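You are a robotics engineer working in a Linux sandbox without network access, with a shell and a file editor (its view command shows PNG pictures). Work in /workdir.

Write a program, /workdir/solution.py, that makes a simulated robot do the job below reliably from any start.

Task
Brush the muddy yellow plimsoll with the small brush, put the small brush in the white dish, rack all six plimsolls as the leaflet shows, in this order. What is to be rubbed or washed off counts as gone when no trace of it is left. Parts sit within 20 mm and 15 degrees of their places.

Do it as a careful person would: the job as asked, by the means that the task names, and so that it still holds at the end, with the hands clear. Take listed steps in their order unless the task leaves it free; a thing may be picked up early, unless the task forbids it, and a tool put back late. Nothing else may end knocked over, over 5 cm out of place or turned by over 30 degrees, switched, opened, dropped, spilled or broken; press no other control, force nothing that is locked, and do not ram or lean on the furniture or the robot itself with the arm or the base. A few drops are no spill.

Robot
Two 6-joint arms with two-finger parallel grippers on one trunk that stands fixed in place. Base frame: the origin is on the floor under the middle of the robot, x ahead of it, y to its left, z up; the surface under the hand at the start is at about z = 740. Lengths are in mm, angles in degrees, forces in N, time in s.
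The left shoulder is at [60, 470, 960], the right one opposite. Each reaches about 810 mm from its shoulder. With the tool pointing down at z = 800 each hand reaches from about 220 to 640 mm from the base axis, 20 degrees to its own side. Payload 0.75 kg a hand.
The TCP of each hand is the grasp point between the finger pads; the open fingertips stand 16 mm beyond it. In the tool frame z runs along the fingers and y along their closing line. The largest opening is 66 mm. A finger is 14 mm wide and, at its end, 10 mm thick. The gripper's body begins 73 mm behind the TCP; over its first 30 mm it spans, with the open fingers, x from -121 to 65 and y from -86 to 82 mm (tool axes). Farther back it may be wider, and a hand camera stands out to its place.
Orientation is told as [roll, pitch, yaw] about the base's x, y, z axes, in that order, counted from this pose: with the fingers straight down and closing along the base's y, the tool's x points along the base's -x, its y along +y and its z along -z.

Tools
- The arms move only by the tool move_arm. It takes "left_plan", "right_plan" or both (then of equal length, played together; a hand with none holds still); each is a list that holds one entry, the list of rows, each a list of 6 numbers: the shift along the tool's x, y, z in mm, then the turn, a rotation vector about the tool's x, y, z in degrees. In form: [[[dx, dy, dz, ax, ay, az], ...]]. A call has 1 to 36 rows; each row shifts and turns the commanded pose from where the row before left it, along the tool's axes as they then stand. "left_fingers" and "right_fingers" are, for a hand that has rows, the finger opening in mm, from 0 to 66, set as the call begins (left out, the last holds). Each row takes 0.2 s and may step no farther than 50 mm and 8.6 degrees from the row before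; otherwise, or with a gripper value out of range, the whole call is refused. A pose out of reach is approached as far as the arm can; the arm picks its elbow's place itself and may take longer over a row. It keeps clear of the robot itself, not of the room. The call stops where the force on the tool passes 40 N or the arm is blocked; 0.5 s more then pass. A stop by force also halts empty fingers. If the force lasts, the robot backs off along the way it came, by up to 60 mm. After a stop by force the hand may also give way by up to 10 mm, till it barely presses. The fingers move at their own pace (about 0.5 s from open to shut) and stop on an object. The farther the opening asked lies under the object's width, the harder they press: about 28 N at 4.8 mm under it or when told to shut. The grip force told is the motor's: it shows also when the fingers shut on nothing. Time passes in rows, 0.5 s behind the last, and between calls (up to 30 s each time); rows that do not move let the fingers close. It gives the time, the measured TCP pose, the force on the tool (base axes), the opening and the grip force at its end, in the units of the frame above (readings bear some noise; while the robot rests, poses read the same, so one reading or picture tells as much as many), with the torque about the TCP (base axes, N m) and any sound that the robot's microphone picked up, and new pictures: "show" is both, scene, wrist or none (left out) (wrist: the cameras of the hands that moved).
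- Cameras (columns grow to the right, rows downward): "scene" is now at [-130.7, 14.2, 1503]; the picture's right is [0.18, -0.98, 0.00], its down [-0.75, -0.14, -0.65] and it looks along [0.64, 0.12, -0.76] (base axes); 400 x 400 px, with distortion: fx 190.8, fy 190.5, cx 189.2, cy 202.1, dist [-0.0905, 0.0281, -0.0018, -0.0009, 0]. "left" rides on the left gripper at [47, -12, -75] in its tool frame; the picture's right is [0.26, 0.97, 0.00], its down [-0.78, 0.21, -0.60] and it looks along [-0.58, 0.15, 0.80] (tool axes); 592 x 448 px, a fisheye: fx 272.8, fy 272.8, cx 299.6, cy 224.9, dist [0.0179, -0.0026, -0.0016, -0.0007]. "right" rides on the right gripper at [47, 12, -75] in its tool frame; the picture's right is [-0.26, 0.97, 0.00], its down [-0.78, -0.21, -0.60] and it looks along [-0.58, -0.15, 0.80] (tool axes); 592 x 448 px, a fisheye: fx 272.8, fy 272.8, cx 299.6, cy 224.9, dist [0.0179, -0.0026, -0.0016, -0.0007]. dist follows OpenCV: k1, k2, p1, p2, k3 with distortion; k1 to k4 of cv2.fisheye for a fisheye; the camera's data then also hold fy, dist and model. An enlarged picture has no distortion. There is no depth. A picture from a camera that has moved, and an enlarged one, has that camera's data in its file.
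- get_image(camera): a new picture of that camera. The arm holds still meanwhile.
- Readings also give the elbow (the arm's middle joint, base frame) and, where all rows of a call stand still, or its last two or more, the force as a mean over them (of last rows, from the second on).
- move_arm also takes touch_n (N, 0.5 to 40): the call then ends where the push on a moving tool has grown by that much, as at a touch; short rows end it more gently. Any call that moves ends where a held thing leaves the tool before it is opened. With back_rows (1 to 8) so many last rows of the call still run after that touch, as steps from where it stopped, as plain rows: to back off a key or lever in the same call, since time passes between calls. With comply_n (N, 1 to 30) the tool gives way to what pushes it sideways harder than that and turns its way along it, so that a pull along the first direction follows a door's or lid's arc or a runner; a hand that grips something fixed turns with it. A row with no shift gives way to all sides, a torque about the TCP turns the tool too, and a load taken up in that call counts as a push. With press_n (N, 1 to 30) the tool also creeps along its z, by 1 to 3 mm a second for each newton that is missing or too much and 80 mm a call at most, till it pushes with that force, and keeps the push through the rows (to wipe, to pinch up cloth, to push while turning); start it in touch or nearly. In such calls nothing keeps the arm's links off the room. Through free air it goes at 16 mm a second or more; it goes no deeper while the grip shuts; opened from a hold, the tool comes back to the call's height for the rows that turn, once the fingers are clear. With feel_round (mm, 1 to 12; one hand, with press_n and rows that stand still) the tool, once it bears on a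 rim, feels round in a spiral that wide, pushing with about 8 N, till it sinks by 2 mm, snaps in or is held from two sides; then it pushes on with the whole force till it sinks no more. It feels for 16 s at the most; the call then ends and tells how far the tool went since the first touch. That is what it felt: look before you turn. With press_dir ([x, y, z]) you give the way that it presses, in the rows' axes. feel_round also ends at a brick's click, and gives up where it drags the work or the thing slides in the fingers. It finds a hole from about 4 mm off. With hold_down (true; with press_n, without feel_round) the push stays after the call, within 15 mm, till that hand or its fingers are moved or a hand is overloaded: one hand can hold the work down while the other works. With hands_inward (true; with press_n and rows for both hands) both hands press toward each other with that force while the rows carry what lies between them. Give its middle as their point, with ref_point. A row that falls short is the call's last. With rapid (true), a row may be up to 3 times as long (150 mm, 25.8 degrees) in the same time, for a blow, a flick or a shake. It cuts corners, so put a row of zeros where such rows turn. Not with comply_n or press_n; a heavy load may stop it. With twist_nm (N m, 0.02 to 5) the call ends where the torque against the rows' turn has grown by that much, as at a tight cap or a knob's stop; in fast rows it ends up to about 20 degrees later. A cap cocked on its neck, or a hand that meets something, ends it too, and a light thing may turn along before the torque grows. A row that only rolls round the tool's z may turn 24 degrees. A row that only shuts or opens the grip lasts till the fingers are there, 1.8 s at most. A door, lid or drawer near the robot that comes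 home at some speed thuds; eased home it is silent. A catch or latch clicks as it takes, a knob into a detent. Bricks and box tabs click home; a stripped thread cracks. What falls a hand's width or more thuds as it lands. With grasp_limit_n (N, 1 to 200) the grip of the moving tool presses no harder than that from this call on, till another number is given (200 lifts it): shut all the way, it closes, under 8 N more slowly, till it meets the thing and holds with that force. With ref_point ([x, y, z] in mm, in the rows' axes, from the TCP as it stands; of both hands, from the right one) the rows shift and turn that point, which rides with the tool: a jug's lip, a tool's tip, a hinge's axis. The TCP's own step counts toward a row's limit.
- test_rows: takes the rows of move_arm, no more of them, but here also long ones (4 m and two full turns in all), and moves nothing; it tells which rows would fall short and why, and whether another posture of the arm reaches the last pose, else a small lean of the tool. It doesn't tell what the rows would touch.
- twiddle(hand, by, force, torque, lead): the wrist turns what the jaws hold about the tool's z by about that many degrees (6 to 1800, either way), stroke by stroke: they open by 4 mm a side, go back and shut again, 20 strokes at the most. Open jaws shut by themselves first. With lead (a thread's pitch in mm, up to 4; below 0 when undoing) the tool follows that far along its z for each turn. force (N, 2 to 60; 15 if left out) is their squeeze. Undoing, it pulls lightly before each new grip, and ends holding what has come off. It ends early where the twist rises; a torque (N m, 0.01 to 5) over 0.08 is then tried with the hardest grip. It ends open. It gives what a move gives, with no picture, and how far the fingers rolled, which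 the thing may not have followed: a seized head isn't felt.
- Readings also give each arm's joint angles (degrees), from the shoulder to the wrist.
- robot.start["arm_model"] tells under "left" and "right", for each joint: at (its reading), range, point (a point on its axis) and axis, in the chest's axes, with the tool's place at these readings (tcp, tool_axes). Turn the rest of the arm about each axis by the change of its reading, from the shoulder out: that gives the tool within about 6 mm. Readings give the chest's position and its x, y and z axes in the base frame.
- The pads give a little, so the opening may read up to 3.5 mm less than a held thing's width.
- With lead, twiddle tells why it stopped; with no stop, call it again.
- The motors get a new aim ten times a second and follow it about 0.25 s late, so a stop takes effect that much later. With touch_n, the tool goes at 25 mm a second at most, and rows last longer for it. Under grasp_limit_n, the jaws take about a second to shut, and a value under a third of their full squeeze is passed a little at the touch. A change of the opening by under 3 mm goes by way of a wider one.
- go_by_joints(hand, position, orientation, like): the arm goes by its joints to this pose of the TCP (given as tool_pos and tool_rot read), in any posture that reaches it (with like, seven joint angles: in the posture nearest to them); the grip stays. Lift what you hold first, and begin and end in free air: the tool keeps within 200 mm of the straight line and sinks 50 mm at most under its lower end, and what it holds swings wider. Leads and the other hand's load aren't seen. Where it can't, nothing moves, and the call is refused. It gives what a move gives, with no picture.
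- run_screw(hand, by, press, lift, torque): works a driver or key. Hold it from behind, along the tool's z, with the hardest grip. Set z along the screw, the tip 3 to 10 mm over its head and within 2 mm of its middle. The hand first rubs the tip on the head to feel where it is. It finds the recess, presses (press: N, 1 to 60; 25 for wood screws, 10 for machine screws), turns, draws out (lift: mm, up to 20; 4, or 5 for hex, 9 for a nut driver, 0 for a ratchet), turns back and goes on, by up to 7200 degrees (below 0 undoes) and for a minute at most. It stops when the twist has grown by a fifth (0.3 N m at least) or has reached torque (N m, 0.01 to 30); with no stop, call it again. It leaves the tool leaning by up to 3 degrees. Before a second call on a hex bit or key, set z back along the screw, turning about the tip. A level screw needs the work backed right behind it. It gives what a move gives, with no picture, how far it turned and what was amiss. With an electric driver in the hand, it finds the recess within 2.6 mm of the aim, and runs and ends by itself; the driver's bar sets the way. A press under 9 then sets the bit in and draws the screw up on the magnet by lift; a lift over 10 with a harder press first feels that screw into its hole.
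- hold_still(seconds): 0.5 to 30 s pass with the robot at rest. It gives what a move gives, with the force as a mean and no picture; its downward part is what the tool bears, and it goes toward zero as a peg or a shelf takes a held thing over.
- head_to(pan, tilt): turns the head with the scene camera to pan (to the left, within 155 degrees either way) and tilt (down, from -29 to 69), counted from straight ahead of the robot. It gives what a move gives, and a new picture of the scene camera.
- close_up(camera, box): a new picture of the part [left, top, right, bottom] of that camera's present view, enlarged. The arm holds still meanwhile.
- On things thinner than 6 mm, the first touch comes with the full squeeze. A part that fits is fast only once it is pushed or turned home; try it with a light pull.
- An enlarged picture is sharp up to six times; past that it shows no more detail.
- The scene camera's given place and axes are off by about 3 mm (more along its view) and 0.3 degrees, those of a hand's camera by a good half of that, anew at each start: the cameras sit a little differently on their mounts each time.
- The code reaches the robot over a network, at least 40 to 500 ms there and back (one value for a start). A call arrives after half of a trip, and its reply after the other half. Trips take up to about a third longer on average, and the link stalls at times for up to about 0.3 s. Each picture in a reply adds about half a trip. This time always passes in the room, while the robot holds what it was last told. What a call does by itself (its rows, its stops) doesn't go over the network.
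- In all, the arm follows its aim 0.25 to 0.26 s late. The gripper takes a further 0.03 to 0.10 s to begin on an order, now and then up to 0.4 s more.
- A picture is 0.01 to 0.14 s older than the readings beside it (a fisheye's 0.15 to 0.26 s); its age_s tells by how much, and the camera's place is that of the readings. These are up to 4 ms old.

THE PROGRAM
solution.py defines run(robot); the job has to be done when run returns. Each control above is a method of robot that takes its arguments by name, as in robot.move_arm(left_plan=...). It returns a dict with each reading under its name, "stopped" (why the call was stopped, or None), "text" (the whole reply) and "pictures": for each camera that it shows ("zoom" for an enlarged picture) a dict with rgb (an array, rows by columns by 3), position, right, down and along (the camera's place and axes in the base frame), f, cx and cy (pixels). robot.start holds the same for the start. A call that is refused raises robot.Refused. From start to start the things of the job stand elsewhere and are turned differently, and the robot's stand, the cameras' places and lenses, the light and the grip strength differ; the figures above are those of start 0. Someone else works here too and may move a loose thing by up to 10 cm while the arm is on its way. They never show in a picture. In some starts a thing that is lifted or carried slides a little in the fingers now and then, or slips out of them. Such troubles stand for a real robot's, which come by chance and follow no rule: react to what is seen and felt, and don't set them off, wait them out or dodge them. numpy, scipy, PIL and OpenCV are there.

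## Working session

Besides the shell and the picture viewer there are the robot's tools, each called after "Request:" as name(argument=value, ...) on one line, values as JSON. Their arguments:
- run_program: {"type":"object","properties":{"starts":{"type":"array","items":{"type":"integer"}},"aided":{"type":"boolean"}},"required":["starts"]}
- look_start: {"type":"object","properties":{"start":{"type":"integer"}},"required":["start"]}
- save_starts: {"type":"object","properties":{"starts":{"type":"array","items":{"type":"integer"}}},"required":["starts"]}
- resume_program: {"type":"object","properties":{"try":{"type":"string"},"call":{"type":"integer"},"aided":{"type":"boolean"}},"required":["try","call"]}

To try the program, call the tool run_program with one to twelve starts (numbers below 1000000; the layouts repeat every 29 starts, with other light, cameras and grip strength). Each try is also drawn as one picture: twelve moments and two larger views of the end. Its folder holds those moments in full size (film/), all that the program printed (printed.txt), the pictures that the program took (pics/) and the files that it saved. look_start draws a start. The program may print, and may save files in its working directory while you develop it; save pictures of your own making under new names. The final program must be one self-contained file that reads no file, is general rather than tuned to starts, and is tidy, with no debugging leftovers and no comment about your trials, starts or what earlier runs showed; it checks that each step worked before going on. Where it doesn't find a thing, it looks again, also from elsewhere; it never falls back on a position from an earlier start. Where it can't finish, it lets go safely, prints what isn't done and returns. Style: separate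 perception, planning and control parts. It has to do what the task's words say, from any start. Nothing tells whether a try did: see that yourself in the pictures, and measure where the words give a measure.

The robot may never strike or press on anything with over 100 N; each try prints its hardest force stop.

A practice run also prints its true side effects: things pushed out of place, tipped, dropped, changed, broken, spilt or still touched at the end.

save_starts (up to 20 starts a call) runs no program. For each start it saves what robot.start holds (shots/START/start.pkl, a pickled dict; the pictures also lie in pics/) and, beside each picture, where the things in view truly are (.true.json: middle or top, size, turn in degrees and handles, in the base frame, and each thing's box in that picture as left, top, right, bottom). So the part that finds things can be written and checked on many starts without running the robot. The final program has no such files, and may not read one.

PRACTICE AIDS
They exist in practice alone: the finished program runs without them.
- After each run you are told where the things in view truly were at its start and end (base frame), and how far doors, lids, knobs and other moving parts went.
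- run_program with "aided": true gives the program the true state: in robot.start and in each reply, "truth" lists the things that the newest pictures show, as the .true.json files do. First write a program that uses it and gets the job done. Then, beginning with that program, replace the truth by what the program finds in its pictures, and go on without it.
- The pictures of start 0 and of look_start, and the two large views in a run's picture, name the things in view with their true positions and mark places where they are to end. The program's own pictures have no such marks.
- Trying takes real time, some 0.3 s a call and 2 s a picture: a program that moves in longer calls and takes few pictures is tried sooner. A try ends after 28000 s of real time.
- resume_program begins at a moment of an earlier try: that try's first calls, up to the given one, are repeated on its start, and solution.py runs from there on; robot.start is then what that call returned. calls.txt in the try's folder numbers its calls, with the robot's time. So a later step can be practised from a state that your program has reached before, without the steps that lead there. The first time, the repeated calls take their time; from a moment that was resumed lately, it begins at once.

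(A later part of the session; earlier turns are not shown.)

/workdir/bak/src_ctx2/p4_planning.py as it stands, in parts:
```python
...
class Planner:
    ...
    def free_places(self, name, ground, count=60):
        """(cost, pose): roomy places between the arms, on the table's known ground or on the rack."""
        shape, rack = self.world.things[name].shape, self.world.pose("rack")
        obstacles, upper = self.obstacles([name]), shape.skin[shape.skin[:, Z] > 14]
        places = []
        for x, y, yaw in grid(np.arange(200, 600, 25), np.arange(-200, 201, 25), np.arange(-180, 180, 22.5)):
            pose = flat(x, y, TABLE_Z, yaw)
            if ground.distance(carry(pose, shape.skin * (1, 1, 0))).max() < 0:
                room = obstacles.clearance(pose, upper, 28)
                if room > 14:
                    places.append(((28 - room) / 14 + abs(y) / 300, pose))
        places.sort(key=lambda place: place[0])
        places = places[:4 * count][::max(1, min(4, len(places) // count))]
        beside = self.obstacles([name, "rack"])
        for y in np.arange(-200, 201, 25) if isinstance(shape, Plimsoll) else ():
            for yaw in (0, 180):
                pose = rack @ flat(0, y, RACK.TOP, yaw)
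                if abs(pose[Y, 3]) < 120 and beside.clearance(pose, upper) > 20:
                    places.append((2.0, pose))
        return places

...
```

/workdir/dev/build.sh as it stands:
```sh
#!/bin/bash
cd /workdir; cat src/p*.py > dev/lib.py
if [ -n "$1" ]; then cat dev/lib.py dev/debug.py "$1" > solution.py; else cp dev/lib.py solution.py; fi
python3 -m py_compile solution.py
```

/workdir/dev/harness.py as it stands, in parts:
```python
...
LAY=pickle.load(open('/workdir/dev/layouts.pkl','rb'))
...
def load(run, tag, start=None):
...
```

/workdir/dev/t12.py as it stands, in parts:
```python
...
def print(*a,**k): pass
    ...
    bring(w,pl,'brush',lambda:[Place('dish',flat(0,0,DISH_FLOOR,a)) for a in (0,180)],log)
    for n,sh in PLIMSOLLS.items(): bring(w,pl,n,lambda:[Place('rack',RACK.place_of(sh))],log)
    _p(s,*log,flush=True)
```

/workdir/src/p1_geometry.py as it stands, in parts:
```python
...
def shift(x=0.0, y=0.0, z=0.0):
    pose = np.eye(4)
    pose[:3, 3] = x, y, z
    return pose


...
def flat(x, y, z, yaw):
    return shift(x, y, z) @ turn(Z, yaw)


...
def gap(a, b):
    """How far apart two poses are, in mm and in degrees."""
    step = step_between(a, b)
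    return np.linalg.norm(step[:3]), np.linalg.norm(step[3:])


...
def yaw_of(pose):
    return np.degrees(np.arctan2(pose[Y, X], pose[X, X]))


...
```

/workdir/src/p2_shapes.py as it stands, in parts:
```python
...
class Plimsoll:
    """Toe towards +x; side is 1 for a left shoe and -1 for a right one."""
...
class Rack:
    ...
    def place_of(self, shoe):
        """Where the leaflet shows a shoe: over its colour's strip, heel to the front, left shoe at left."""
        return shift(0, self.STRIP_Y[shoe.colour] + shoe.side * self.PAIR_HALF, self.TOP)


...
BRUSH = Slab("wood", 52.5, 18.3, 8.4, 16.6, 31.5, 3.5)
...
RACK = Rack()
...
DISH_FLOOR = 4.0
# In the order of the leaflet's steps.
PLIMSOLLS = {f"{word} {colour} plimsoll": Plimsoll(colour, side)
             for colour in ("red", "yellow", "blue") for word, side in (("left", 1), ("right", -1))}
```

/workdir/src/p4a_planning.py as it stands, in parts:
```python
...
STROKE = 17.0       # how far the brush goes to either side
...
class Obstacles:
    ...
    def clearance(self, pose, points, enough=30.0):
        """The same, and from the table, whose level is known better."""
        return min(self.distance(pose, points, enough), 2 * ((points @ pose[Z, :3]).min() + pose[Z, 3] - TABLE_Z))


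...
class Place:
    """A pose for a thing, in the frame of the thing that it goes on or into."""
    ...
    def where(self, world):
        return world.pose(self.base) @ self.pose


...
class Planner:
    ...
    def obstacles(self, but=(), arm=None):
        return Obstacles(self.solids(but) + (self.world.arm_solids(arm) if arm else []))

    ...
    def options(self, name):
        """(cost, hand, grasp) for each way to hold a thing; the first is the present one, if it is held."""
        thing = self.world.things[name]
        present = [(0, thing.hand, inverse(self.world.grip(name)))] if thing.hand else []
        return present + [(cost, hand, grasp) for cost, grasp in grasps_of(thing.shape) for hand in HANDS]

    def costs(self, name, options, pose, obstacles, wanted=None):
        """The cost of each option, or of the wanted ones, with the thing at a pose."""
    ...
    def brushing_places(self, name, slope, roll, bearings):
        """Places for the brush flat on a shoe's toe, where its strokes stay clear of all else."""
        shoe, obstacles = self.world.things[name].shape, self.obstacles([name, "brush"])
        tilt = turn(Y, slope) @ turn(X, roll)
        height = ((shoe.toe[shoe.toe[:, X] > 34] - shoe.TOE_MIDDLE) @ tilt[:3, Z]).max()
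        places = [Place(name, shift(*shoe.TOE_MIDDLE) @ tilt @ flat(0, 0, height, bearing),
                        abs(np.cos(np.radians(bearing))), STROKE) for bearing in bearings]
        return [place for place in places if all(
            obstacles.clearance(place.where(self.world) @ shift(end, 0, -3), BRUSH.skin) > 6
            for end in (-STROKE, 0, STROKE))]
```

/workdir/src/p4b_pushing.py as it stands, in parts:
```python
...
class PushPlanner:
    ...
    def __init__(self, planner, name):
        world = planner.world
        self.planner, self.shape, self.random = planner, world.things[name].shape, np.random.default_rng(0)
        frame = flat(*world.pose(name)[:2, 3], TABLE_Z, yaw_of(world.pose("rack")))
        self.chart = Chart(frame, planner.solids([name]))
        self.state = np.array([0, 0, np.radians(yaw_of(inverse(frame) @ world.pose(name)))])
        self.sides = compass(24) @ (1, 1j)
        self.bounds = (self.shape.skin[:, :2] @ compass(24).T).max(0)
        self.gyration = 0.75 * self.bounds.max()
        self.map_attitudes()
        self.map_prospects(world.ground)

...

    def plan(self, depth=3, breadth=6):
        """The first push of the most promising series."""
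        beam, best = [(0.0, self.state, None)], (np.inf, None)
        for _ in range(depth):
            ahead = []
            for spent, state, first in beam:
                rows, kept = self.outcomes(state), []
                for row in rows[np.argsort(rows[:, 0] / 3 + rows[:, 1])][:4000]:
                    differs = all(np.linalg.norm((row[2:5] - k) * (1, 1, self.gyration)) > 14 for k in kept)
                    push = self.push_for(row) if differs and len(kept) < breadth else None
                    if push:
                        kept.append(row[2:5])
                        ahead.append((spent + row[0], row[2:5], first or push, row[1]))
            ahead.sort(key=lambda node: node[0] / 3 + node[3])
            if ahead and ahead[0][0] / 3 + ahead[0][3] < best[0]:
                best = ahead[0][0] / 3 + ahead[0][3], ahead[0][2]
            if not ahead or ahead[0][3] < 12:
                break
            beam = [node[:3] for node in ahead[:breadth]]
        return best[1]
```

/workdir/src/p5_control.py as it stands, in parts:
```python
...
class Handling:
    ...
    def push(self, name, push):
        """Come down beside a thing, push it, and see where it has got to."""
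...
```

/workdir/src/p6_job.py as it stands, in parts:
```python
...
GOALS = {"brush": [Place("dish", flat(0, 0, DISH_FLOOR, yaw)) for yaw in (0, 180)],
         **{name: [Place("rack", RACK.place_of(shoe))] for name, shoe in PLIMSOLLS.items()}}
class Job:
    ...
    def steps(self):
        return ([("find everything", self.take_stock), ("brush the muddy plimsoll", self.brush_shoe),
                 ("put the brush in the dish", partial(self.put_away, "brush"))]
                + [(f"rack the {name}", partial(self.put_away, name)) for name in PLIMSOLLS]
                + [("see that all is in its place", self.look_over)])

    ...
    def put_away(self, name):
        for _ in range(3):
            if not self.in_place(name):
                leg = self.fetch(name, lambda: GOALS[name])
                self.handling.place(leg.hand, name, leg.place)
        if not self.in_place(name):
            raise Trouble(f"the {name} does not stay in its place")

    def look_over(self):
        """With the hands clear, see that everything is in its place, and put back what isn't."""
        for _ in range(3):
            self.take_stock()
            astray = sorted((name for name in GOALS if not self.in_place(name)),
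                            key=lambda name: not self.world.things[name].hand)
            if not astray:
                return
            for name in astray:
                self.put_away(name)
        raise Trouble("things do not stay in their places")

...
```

```bash
cd /workdir; cat dev/t7.py; python3 - <<'EOF'
exec(open('/workdir/dev/harness.py').read())
for s in range(29):
    print(s, *[f"{''.join(w[0] for w in n.split()) if ' ' in n else n}({p[0,3]:.0f},{p[1,3]:.0f},{yaw_of(p):.0f})" for n,p in LAY[s].items() if n!='leaflet'])
EOF
```

```text
exec(open('/workdir/dev/harness.py').read())
S=0.42
ims=[]
for s in range(29):
    w,pl=make(s)
    im=np.full((330,460,3),255,np.uint8)
    def px(p): return np.c_[(650-p[:,1])*S,(830-p[:,0])*S].astype(np.int32)
    for n,t in w.things.items():
        col={'red':(220,0,0),'yellow':(200,170,0),'blue':(0,0,220)}.get(getattr(t.shape,'colour',None),(90,90,90))
        if n=='brush': col=(200,100,0)
        for p,so in w.solids([n]):
            h=cv2.convexHull(px(carry(p,so.corners)))
            if n=='brush' or n=='left yellow plimsoll': cv2.fillConvexPoly(im,h,col)
            else: cv2.polylines(im,[h],True,col,1)
        if n in PLIMSOLLS: cv2.circle(im,tuple(px(carry(w.pose(n),[[60,0,0]]))[0]),3,(0,0,0),-1)
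    for h in HANDS: cv2.circle(im,tuple(px(SHOULDER[h][None,:3,3])[0]),4,(0,0,0),-1)
    b=inverse(w.pose('rack'))@w.pose('brush')
    cv2.putText(im,f"{s} {b[0,3]:.0f},{b[1,3]:.0f} y{yaw_of(b):.0f} rack yaw {yaw_of(w.pose('rack')):.0f}",(3,14),0,.5,(0,0,0))
    ims.append(im)
ims+= [ims[0]*0]*1
cv2.imwrite('dev/m.png',np.vstack([np.hstack(ims[i:i+4]) for i in range(0,16,4)])[:,:,::-1])
ims+= [ims[0]*0]*2
cv2.imwrite('dev/m2.png',np.vstack([np.hstack(ims[i:i+4]) for i in range(16,32,4)])[:,:,::-1])
0 rack(532,200,0) dish(439,-258,37) brush(523,-98,12) lrp(359,-121,8) rrp(359,399,-173) lyp(358,151,-169) ryp(365,254,171) lbp(334,25,171) rbp(394,552,3)
1 rack(532,200,0) dish(504,-239,14) brush(530,-119,-16) lrp(369,-89,22) rrp(367,394,-165) lyp(363,146,-177) ryp(364,270,-148) lbp(358,42,-177) rbp(384,559,31)
2 rack(532,200,0) dish(427,-253,0) brush(503,-131,0) lrp(342,-143,-10) rrp(360,397,179) lyp(348,166,173) ryp(360,252,178) lbp(337,22,174) rbp(437,589,24)
3 rack(482,250,0) dish(535,-214,-3) brush(483,56,13) lrp(300,-115,8) rrp(299,451,165) lyp(305,187,-178) ryp(277,281,-171) lbp(307,32,-170) rbp(319,598,12)
4 rack(532,200,0) dish(520,-250,0) brush(484,-105,-25) lrp(334,-66,0) rrp(364,389,162) lyp(345,183,177) ryp(338,263,-178) lbp(327,63,172) rbp(391,551,-37)
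5 rack(532,200,0) dish(574,-268,21) brush(487,-112,-8) lrp(336,-80,13) rrp(367,401,-176) lyp(376,149,178) ryp(493,248,173) lbp(368,40,167) rbp(401,539,22)
6 rack(482,250,0) dish(453,-207,6) brush(540,-41,-10) lrp(299,-55,2) rrp(309,436,164) lyp(313,158,174) ryp(312,323,-165) lbp(287,47,172) rbp(359,606,27)
7 rack(532,200,0) dish(466,-221,11) brush(513,-110,-10) lrp(353,-109,4) rrp(337,392,179) lyp(382,115,158) ryp(348,269,-168) lbp(337,-1,-171) rbp(415,522,14)
8 rack(582,50,0) dish(622,-379,-18) brush(554,-137,9) lrp(385,-263,15) rrp(400,260,165) lyp(422,4,-165) ryp(414,119,178) lbp(402,-139,170) rbp(427,431,-5)
9 rack(532,200,0) dish(546,-262,34) brush(601,-115,6) lrp(335,-105,6) rrp(338,369,-172) lyp(369,118,175) ryp(359,255,-156) lbp(329,4,168) rbp(346,560,-40)
10 rack(532,200,0) dish(453,-239,28) brush(613,-133,-24) lrp(328,-97,10) rrp(374,386,-157) lyp(369,136,-170) ryp(352,258,-168) lbp(338,2,168) rbp(453,551,-27)
11 rack(482,150,0) dish(496,-288,-24) brush(571,-155,-11) lrp(297,-205,3) rrp(285,355,-167) lyp(311,79,-179) ryp(313,198,-161) lbp(293,-37,179) rbp(406,460,-15)
12 rack(482,50,0) dish(535,-413,-24) brush(550,-250,-32) lrp(298,-265,1) rrp(300,219,-169) lyp(304,24,179) ryp(321,119,-169) lbp(294,-85,-169) rbp(326,424,-24)
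13 rack(532,200,0) dish(405,-246,-24) brush(518,-106,-15) lrp(353,-99,-6) rrp(361,397,173) lyp(380,138,-169) ryp(358,261,-160) lbp(376,38,-172) rbp(477,563,3)
14 rack(532,200,0) dish(625,-245,9) brush(580,-142,1) lrp(341,-76,8) rrp(344,387,-171) lyp(371,149,-153) ryp(374,278,-160) lbp(342,13,-175) rbp(380,564,22)
15 rack(482,150,0) dish(534,-265,-8) brush(597,-163,3) lrp(287,-185,8) rrp(301,358,-165) lyp(326,132,179) ryp(297,236,-180) lbp(293,-93,172) rbp(411,530,-6)
16 rack(532,200,0) dish(544,-246,-35) brush(563,-96,10) lrp(339,-105,-3) rrp(378,424,180) lyp(376,164,179) ryp(339,268,-151) lbp(333,36,156) rbp(452,575,21)
17 rack(532,200,0) dish(573,-258,18) brush(597,-100,13) lrp(346,-134,7) rrp(327,408,-178) lyp(379,151,-173) ryp(335,267,-160) lbp(354,-8,-164) rbp(388,495,2)
18 rack(532,200,0) dish(578,-227,-18) brush(489,-101,-17) lrp(334,-98,23) rrp(340,363,-171) lyp(383,143,151) ryp(354,269,-170) lbp(356,9,179) rbp(369,472,12)
19 rack(482,150,0) dish(412,-303,-29) brush(566,-162,-13) lrp(322,-155,-14) rrp(290,321,178) lyp(314,109,173) ryp(283,197,-177) lbp(301,-9,-165) rbp(303,506,28)
20 rack(532,200,0) dish(553,-259,-13) brush(603,-97,-4) lrp(341,-159,-26) rrp(357,366,-176) lyp(334,157,175) ryp(366,262,-178) lbp(378,55,160) rbp(365,545,26)
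21 rack(532,200,0) dish(528,-261,6) brush(577,-160,-12) lrp(337,-122,-10) rrp(354,367,178) lyp(355,162,180) ryp(380,267,-163) lbp(342,54,-160) rbp(413,528,-15)
22 rack(532,200,0) dish(527,-259,-24) brush(583,-119,20) lrp(344,-135,-11) rrp(350,419,-169) lyp(347,159,-180) ryp(344,276,-147) lbp(378,2,-171) rbp(376,562,13)
23 rack(482,50,0) dish(462,-396,-12) brush(538,-258,14) lrp(310,-251,11) rrp(288,229,-157) lyp(309,-46,-178) ryp(328,89,-173) lbp(294,-160,-180) rbp(410,386,-11)
24 rack(532,200,0) dish(622,-227,-14) brush(555,-108,-15) lrp(373,-75,0) rrp(350,382,-160) lyp(369,109,-180) ryp(364,227,-168) lbp(352,21,-169) rbp(377,525,-27)
25 rack(482,150,0) dish(492,-280,18) brush(496,-136,-15) lrp(312,-162,-12) rrp(284,325,-161) lyp(320,102,158) ryp(286,210,-174) lbp(327,-4,172) rbp(322,467,16)
26 rack(532,200,0) dish(468,-257,9) brush(527,-133,-39) lrp(343,-152,1) rrp(376,367,-174) lyp(351,128,168) ryp(352,253,176) lbp(339,-18,162) rbp(407,528,-6)
27 rack(532,200,0) dish(569,-264,25) brush(503,-110,12) lrp(334,-144,15) rrp(338,432,179) lyp(377,122,164) ryp(358,265,-169) lbp(341,-15,-166) rbp(440,552,-5)
28 rack(532,200,0) dish(549,-263,-5) brush(529,-108,1) lrp(348,-116,23) rrp(335,423,-178) lyp(337,113,175) ryp(335,209,-175) lbp(372,18,-173) rbp(478,502,0)
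```

```bash
cd /workdir; python3 - <<'EOF'
import pickle,glob
s=pickle.load(open(sorted(glob.glob('shots/*/start.pkl'))[0],'rb'))
for h in ('left','right'):
    m=s['arm_model'][h]
    print(h,[j['range'] for j in (m['joints'] if isinstance(m,dict) and 'joints' in m else m)] if not isinstance(m,str) else m)
EOF
```

```text
Traceback (most recent call last):
  File "<stdin>", line 5, in <module>
TypeError: string indices must be integers, not 'str'
```

View /workdir/runs/018_start0/film/10_1021s.png

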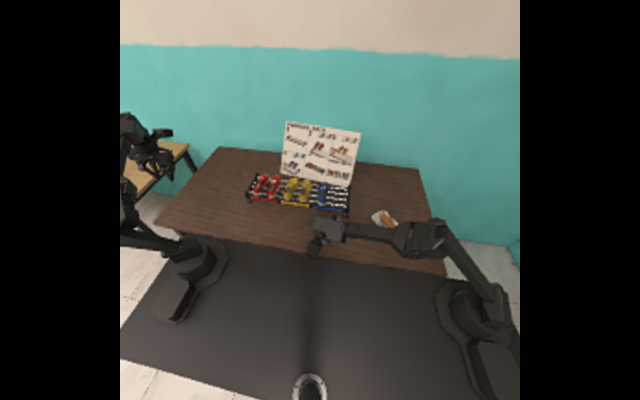

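```bash
cd /workdir; python3 - <<'EOF'
import pickle,glob
s=pickle.load(open(sorted(glob.glob('shots/*/start.pkl'))[0],'rb'))
print(s['arm_model']['left'])
EOF
```

```text
{'at': [50.46, 8.37, 0.0, 76.51, 0.15, 96.03, 50.22], 'range': [[-175.0, 175.0], [-104.0, 70.0], [0.0, 0.0], [2.0, 178.0], [-175.0, 175.0], [-105.0, 126.0], [-175.0, 175.0]], 'point': [[60.0, 470.0, -48.0], [60.0, 470.0, 0.0], [60.0, 470.0, 0.0], [125.3, 390.9, 288.1], [252.1, 237.3, 306.0], [315.5, 160.5, 314.9], [314.3, 161.6, 210.2]], 'axis': [[0.0, 0.0, -1.0], [0.7712, 0.6366, 0.0], [0.0, 0.0, 0.0], [0.7712, 0.6366, 0.0], [-0.6341, 0.7681, -0.0892], [0.7713, 0.6364, -0.0027], [0.0122, -0.0105, 0.9999]], 'slides': [False, False, False, False, False, False, False], 'tcp': [313.2, 162.6, 115.2], 'tool_axes': [[-0.9999, 0.0036, 0.0114], [0.0038, 0.9999, 0.0105], [-0.0114, 0.0105, -0.9999]]}
```

```bash
cd /workdir; ls runs; ls dev/*.png | head -30; ls runs/001*/pics | head -20
```

```text
002_start1
004_start1
005_start1
006_start1
007_start1
007_start3
007_start8
008_start1
009_start1
010_start1
011_start1
012_start12
013_start11
014_start2
015_start0
016_start0
017_start3
017_start5
017_start8
018_start0
019_start0
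020_start0
dev/m.png
dev/m2.png
dev/toe_ref.pngls: cannot access 'runs/001*/pics': No such file or directory
```

```bash
cd /workdir; ls runs/002_start1 runs/002_start1/pics pics | head -60; python3 - <<'EOF'
import glob,cv2
for f in sorted(glob.glob('/workdir/runs/00[245]*/pics/*zoom*.png'))[:30]: print(f,cv2.imread(f).shape)
EOF
```

```text
pics:

runs/002_start1:
pics

runs/002_start1/pics:
000_left.json
000_left.png
000_right.json
000_right.png
000_scene.json
000_scene.png
/workdir/runs/004_start1/pics/005_zoom.png (400, 400, 3)
/workdir/runs/004_start1/pics/006_zoom.png (400, 400, 3)
/workdir/runs/004_start1/pics/007_zoom.png (400, 400, 3)
/workdir/runs/004_start1/pics/008_zoom.png (400, 400, 3)
/workdir/runs/004_start1/pics/009_zoom.png (400, 400, 3)
/workdir/runs/004_start1/pics/010_zoom.png (400, 400, 3)
/workdir/runs/004_start1/pics/011_zoom.png (400, 400, 3)
/workdir/runs/004_start1/pics/012_zoom.png (400, 400, 3)
/workdir/runs/004_start1/pics/013_zoom.png (400, 400, 3)
/workdir/runs/004_start1/pics/016_zoom.png (592, 592, 3)
/workdir/runs/005_start1/pics/005_zoom.png (400, 400, 3)
/workdir/runs/005_start1/pics/006_zoom.png (400, 400, 3)
/workdir/runs/005_start1/pics/007_zoom.png (400, 400, 3)
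/workdir/runs/005_start1/pics/011_zoom.png (592, 592, 3)
/workdir/runs/005_start1/pics/012_zoom.png (592, 592, 3)
/workdir/runs/005_start1/pics/021_zoom.png (400, 400, 3)
/workdir/runs/005_start1/pics/023_zoom.png (400, 400, 3)
/workdir/runs/005_start1/pics/026_zoom.png (400, 400, 3)
/workdir/runs/005_start1/pics/028_zoom.png (400, 400, 3)
/workdir/runs/005_start1/pics/031_zoom.png (400, 400, 3)
/workdir/runs/005_start1/pics/033_zoom.png (400, 400, 3)
```

```bash
cd /workdir; python3 - <<'EOF'
import glob,cv2,numpy as np
fs=sorted(glob.glob('/workdir/runs/00[45]*/pics/*zoom*.png'))[:24]
ims=[]
for f in fs:
    im=cv2.resize(cv2.imread(f),(260,260));cv2.putText(im,f[15:18]+'/'+f[-12:-9],(3,14),0,.5,(0,255,0));ims.append(im)
while len(ims)%6: ims.append(ims[0]*0)
cv2.imwrite('dev/m.png',np.vstack([np.hstack(ims[i:i+6]) for i in range(0,len(ims),6)]))
EOF
```

```text
(no output)
```

View /workdir/dev/m.png

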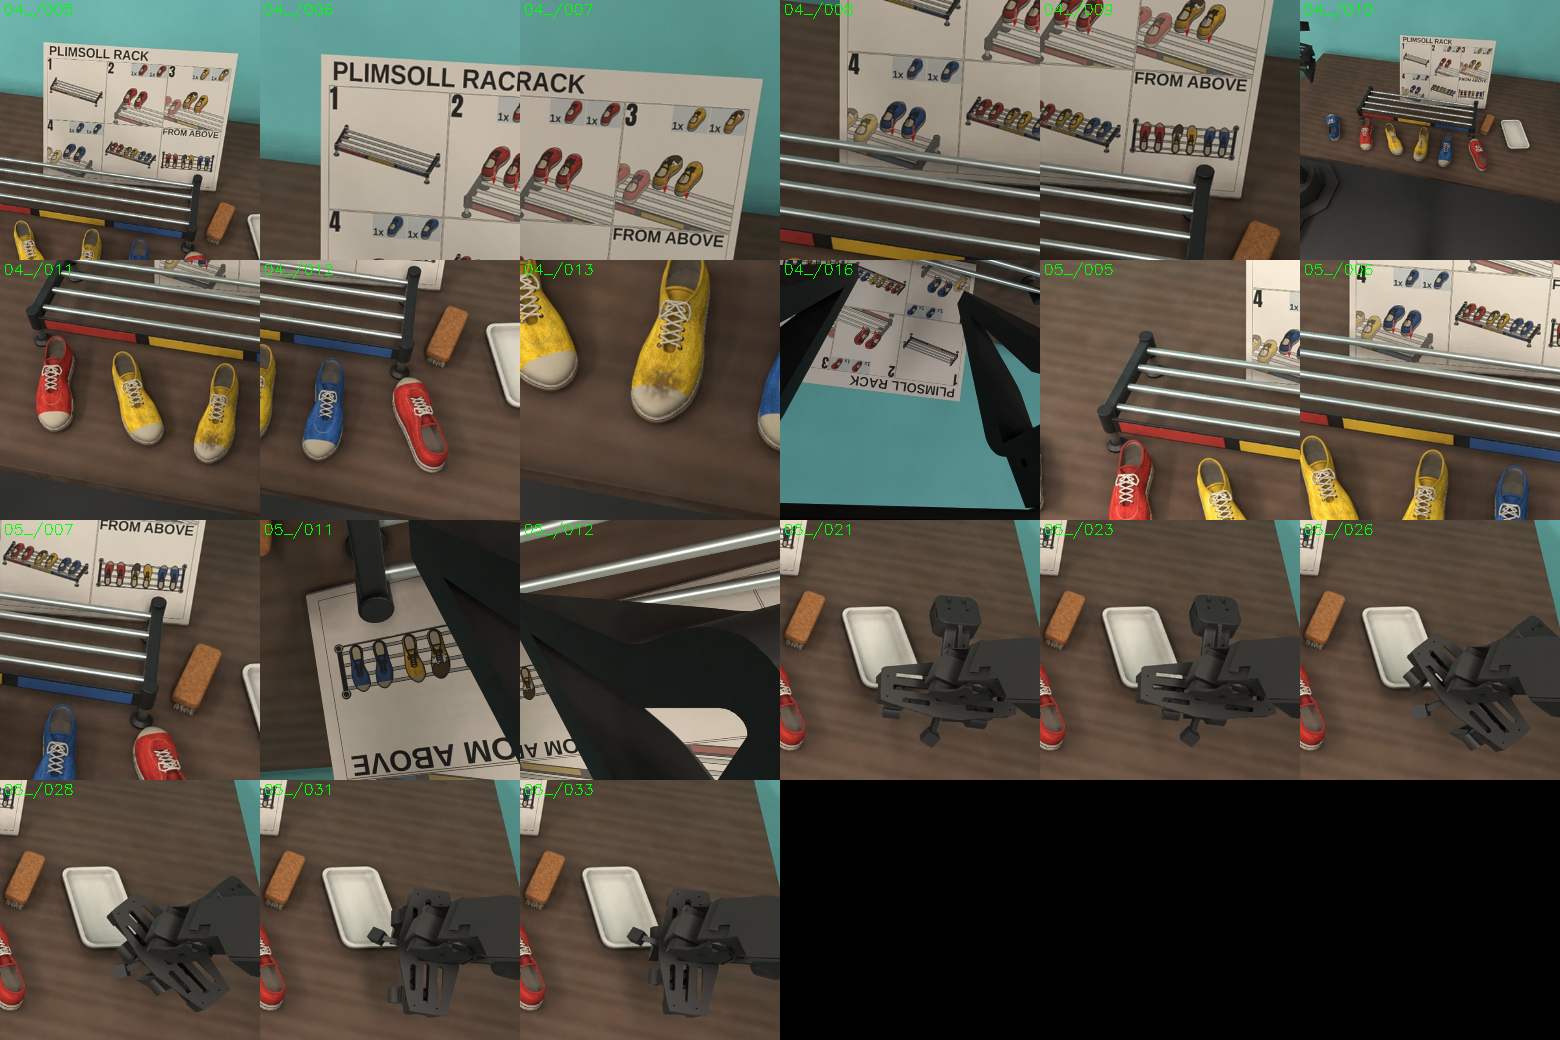

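```bash
cd /workdir; python3 - <<'EOF'
import glob,cv2,numpy as np
a=cv2.imread('runs/004_start1/pics/009_zoom.png')[90:270,:]
b=cv2.imread('runs/005_start1/pics/011_zoom.png')[150:450,50:450]
b=cv2.rotate(b,cv2.ROTATE_180)
c=cv2.imread('runs/004_start1/pics/007_zoom.png')[120:330,:]
cv2.imwrite('dev/m.png',np.vstack([cv2.resize(x,None,fx=2.5,fy=2.5,interpolation=cv2.INTER_CUBIC) for x in (a,b,c)]))
EOF
cat shots/0/pics/000_scene.true.json 2>/dev/null | head -c 1500; ls shots/0 shots/0/pics
```

```text
{"time_s": 0.0, "things": [{"name": "small brush", "centre": [523.0, -98.0, 756.0], "size": [105.0, 36.0, 32.0], "yaw": 12.0, "tilt": 0, "foot_top_z": [740.0, 772.0], "box": [231, 197, 241, 215]}, {"name": "muddy yellow plimsoll", "centre": [358.0, 151.0, 763.0], "size": [152.0, 54.0, 47.0], "yaw": -169.0, "tilt": 0, "foot_top_z": [740.0, 787.0], "box": [174, 210, 186, 241]}, {"name": "dish", "top": [439.0, -258.0, 744.0], "size": [73.0, 138.0], "yaw": -53.0}, {"name": "left red plimsoll", "centre": [359.0, -121.0, 763.0], "size": [152.0, 54.0, 47.0], "yaw": 8.0, "tilt": 0, "foot_top_z": [740.0, 787.0], "box": [231, 220, 245, 251]}, {"name": "right red plimsoll", "centre": [359.0, 399.0, 763.0], "size": [152.0, 54.0, 47.0], "yaw": -173.0, "tilt": 0, "foot_top_z": [740.0, 787.0], "box": [124, 202, 139, 231]}, {"name": "right yellow plimsoll", "centre": [365.0, 254.0, 763.0], "size": [152.0, 54.0, 47.0], "yaw": 171.0, "tilt": 0, "foot_top_z": [740.0, 787.0], "box": [151, 206, 169, 235]}, {"name": "left blue plimsoll", "centre": [334.0, 25.0, 763.0], "size": [152.0, 54.0, 47.0], "yaw": 171.0, "tilt": 0, "foot_top_z": [740.0, 787.0], "box": [197, 218, 214, 249]}, {"name": "right blue plimsoll", "centre": [394.0, 552.0, 763.0], "size": [152.0, 54.0, 47.0], "yaw": 3.0, "tilt":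 0, "foot_top_z": [740.0, 787.0], "box": [97, 196, 115, 220]}, {"name": "white dish", "centre": [439.0, -258.0, 748.0], "size": [85.0, 150.0, 16.0], "yaw": -53.0, "tilt": 0, "foot_top_z": [740.0, 756.0], "box"shots/0:
pics
start.pkl

shots/0/pics:
000_left.json
000_left.png
000_left.true.json
000_right.json
000_right.png
000_right.true.json
000_scene.json
000_scene.png
000_scene.true.json
```

View /workdir/dev/m.png

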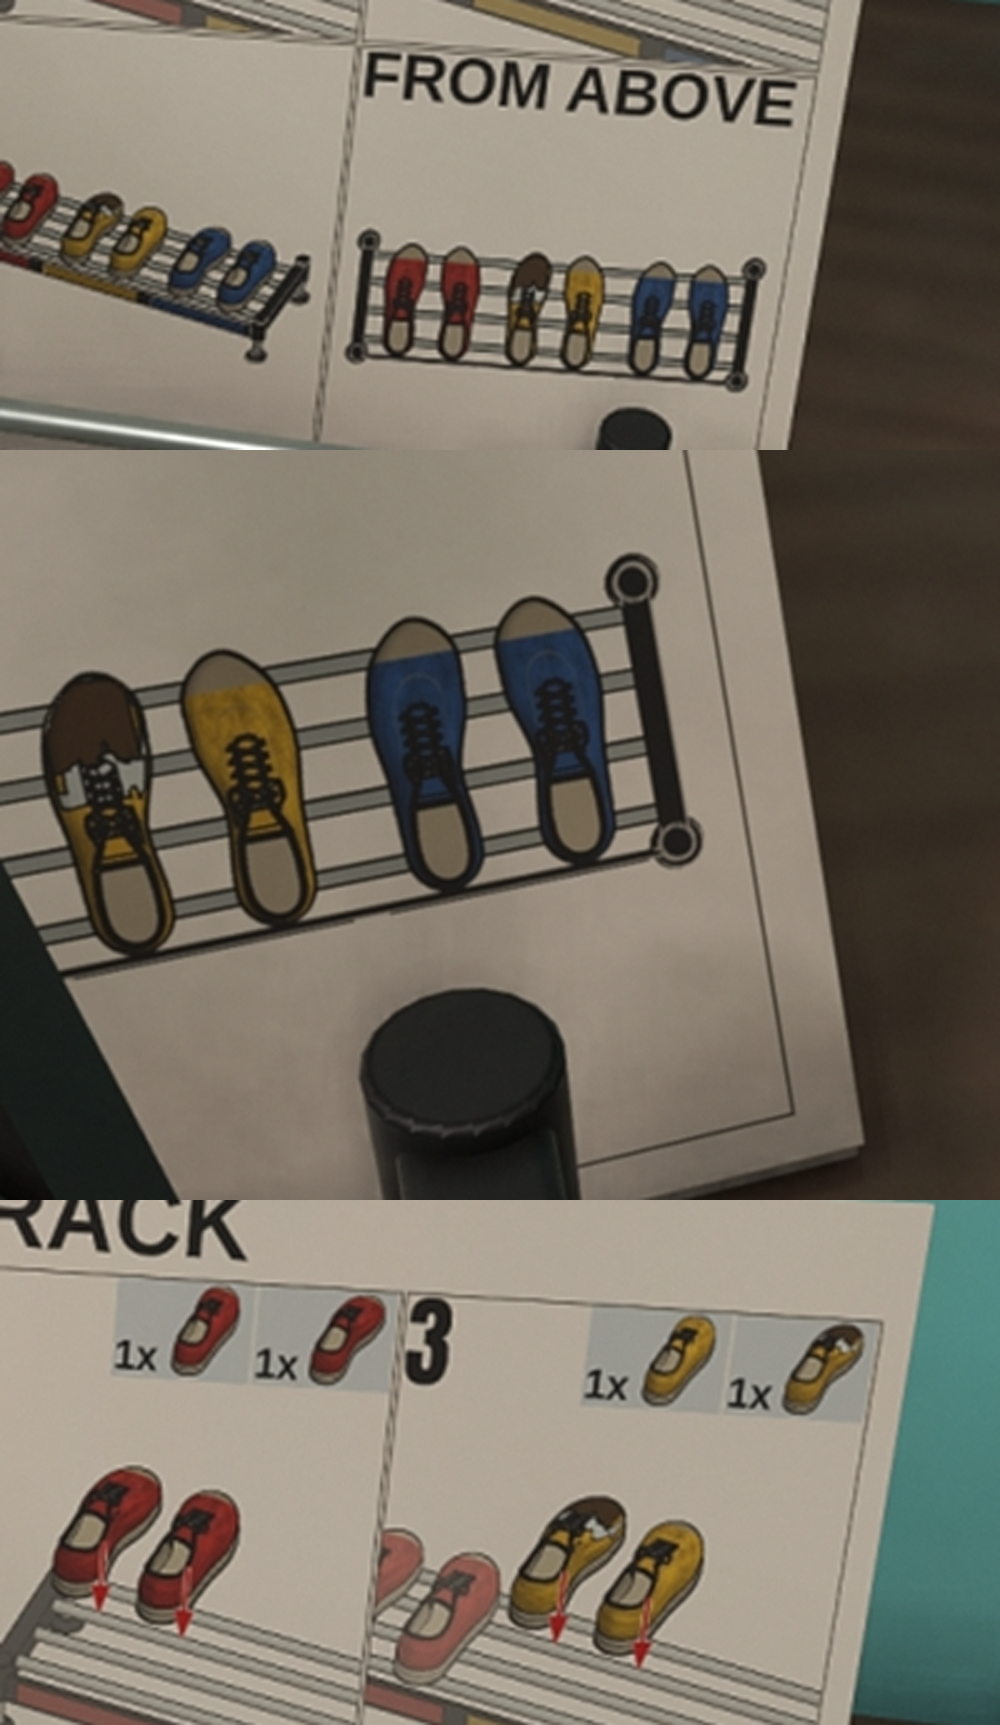

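```bash
cd /workdir; cat > dev/sub.py <<'EOF'
def sub(path, old, new, count=1):
    s = open(path).read()
    assert s.count(old) >= 1, (path, old)
    open(path, 'w').write(s.replace(old, new) if count == 0 else s.replace(old, new, count))
g='src/p1_geometry.py'; sh='src/p2_shapes.py'; w='src/p3_perception.py'; p='src/p4a_planning.py'; b='src/p4b_pushing.py'; c='src/p5_control.py'; j='src/p6_job.py'
EOF
python3 - <<'EOF'
exec(open('dev/sub.py').read())
sub(p, '''        places = [Place(name, shift(*shoe.TOE_MIDDLE) @ tilt @ flat(0, 0, height, bearing),
                        abs(np.cos(np.radians(bearing))), STROKE) for bearing in bearings]
        return [place for place in places if all(
            obstacles.clearance(place.where(self.world) @ shift(end, 0, -3), BRUSH.skin) > 6
            for end in (-STROKE, 0, STROKE))]
''', '''        places = []
        for bearing in bearings:
            for offset in (0, 8, -8, 16, -16, 24, -24):
                pose = shift(*shoe.TOE_MIDDLE) @ tilt @ flat(0, 0, height, bearing) @ shift(x=offset)
                place = Place(name, pose, abs(np.cos(np.radians(bearing))) + (offset / 16) ** 2, STROKE)
                if all(obstacles.clearance(place.where(self.world) @ shift(end, 0, -3), BRUSH.skin) > 6
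                       for end in (-STROKE, 0, STROKE)):
                    places.append(place)
                    break
        return places
''')
sub(b, '''        self.planner, self.shape, self.random = planner, world.things[name].shape, np.random.default_rng(0)
''', '''        self.planner, self.name, self.shape = planner, name, world.things[name].shape
        self.random = np.random.default_rng(len(planner.setbacks))
''')
sub(b, '''    def plan(self, depth=3''', '''    def verify(self, push, prospect):
        """A prospect, made worse if the arms can't in fact take the thing after that push."""
        planner, name, doubt = self.planner, self.name, 24
        if prospect < doubt:
            cost = planner.costs(name, planner.options(name), push.outcome, planner.obstacles([name])).min()
            return np.clip(4 * cost, prospect, doubt)
        return prospect

    def plan(self, depth=3''')
sub(b, "first or push, row[1]))", "first or push, self.verify(push, row[1])))")
sub(j, '''                + [(f"rack the {name}", partial(self.put_away, name)) for name in PLIMSOLLS]
''', '''                + [(f"rack the {colour} plimsolls", partial(self.rack_pair, colour)) for colour in COLOURS]
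''')
sub(j, '''    def look_over(self):''', '''    def rack_pair(self, colour):
        """Rack the two shoes of a colour: first one that is held, else the one nearer to its place."""
        def way(name):
            far = gap(GOALS[name][0].where(self.world), self.world.pose(name))[0]
            return 0 if self.world.things[name].hand else far

        for name in sorted((name for name, shoe in PLIMSOLLS.items() if shoe.colour == colour), key=way):
            self.put_away(name)

    def look_over(self):''')
sub(sh, '''# In the order of the leaflet's steps.
PLIMSOLLS = {f"{word} {colour} plimsoll": Plimsoll(colour, side)
             for colour in ("red", "yellow", "blue") for word''', '''COLOURS = ("red", "yellow", "blue")     # in the order of the leaflet's steps
PLIMSOLLS = {f"{word} {colour} plimsoll": Plimsoll(colour, side)
             for colour in COLOURS for word''')
sub('dev/t12.py', "for n,sh in PLIMSOLLS.items(): bring", "for n,sh in sorted(PLIMSOLLS.items(),key=lambda i:(COLOURS.index(i[1].colour),gap(w.pose('rack')@RACK.place_of(i[1]),w.pose(i[0]))[0])): bring")
EOF
./dev/build.sh dev/e0.py
export OMP_NUM_THREADS=1; (timeout 560 python3 dev/t12.py 12 13 6 16 27 23 19 > /tmp/a.txt &  timeout 560 python3 dev/t12.py 7 10 17 18 20 24 25 > /tmp/b.txt; wait); cat /tmp/a.txt /tmp/b.txt
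```

```text
12 b:r3.2 x15 b134 n24 b:r0.0 rrp:l0.2 lrp:r7.1@(325,-200,0,-68)[15s] lrp:l2.6 lyp:l0.2 ryp:l4.4@(275,50,0,90)[8s] ryp:l1.0 lbp:r0.2 rbp:l3.8@(275,0,0,-112)[8s] rbp:r0.2
13 PUSH(brush,inf,25s) b:r1.8 x0 b90 n24 b:r0.0 rrp:l0.2 lrp:l1.8 lyp:l0.4 ryp:l0.5 lbp:l1.3 rbp:l5.3@(350,25,0,90)[11s] rbp:r2.1
6 PUSH(brush,inf,22s) b:r6.0[9s] x-40 b-46 n24 b:r0.7 rrp:l0.4 lrp:l0.5 ryp:l0.7 lyp:l0.3 lbp:l0.2 rbp:l1.1
16 PUSH(brush,inf,19s) b:r3.5 x0 b-105 n22 b:r0.0 rrp:l0.8 lrp:r4.5@(350,-50,0,-23)[5s] lrp:l0.9 lyp:l0.2 ryp:l0.5 lbp:l1.1 rbp:l5.1@(350,0,0,-23)[7s] rbp:r2.1
27 b:r5.5 x-40 b-90 n24 b:r0.3 rrp:l0.3 lrp:r5.1@(375,-125,0,-45)[26s] lrp:l1.2 lyp:l0.4 ryp:l0.5 lbp:l1.5 rbp:l5.1@(350,0,0,-23)[7s] rbp:r2.1
23 b:r5.4 x-40 b-46 n24 b:r0.0 rrp:l0.2 lrp:r8.6@(482,-25,63,0)[18s] lrp:l2.1 ryp:l4.5@(300,50,0,-180)[6s] ryp:l1.2 lyp:l0.7 lbp:r0.2 rbp:l3.7@(275,0,0,-135)[7s] rbp:r0.4
19 b:r13.2@(475,-200,0,-68)[43s] b:r3.2[4s] x0 b149 n24 b:r0.0 rrp:l0.3 lrp:r4.9@(325,-125,0,-45)[8s] lrp:l1.2 lyp:l0.2 ryp:l0.5 lbp:l1.0 rbp:l4.1@(275,0,0,-112)[5s] rbp:r0.4
7 PUSH(brush,6.2,24s) b:r2.3 x0 b-90 n24 b:r0.0 rrp:l0.3 lrp:r4.8@(350,-100,0,-23)[7s] lrp:l1.3 lyp:l0.5 ryp:l0.5 lbp:l1.2 rbp:l5.2@(350,0,0,-23)[7s] rbp:r2.1
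10 PUSH(brush,inf,22s) b:r0.9 x0 b-90 n24 b:r0.0 rrp:l0.6 lrp:r4.3@(325,-100,0,-45)[6s] lrp:l0.8 lyp:l0.2 ryp:l0.5 lbp:l1.7 rbp:l2.5
17 PUSH(brush,8.3,24s) b:r1.6 x-15 b-90 n24 b:r0.1 rrp:l0.3 lrp:r4.8@(375,-125,0,-45)[13s] lrp:l1.2 lyp:l0.4 ryp:l0.5 lbp:l1.5 rbp:l5.3@(350,0,0,-23)[6s] rbp:r2.1
18 PUSH(brush,inf,21s) b:r4.2[11s] x-30 b-75 n24 b:r0.0 rrp:l0.3 lrp:r4.3@(325,-100,0,-45)[6s] lrp:l0.8 lyp:l0.8 ryp:l0.5 lbp:l1.6 rbp:l5.3@(350,0,0,-23)[6s] rbp:r2.1
20 PUSH(brush,inf,17s) b:r4.0 x-30 b-61 n24 b:r0.2 rrp:l0.2 lrp:r3.6@(325,-25,0,-45)[5s] lrp:l0.5 ryp:l0.2 lyp:l0.5 lbp:l3.5@(300,0,0,-90)[5s] lbp:l0.5 rbp:l5.2@(375,0,0,90)[7s] rbp:r2.1
24 PUSH(brush,inf,22s) b:r1.3 x0 b-90 n24 b:r0.0 rrp:l0.3 lrp:l1.6 ryp:l0.2 lyp:l0.4 lbp:l0.9 rbp:l2.7
25 PUSH(brush,inf,21s) b:r3.6 x15 b149 n24 b:r0.6 rrp:l0.4 lrp:r4.6@(300,-125,0,-68)[7s] lrp:l0.9 lyp:l0.3 ryp:l0.5 lbp:l1.9 rbp:l4.0@(275,0,0,-112)[6s] rbp:r0.4
```

```bash
cd /workdir; ./dev/build.sh dev/e0.py
```

```text
(no output)
```

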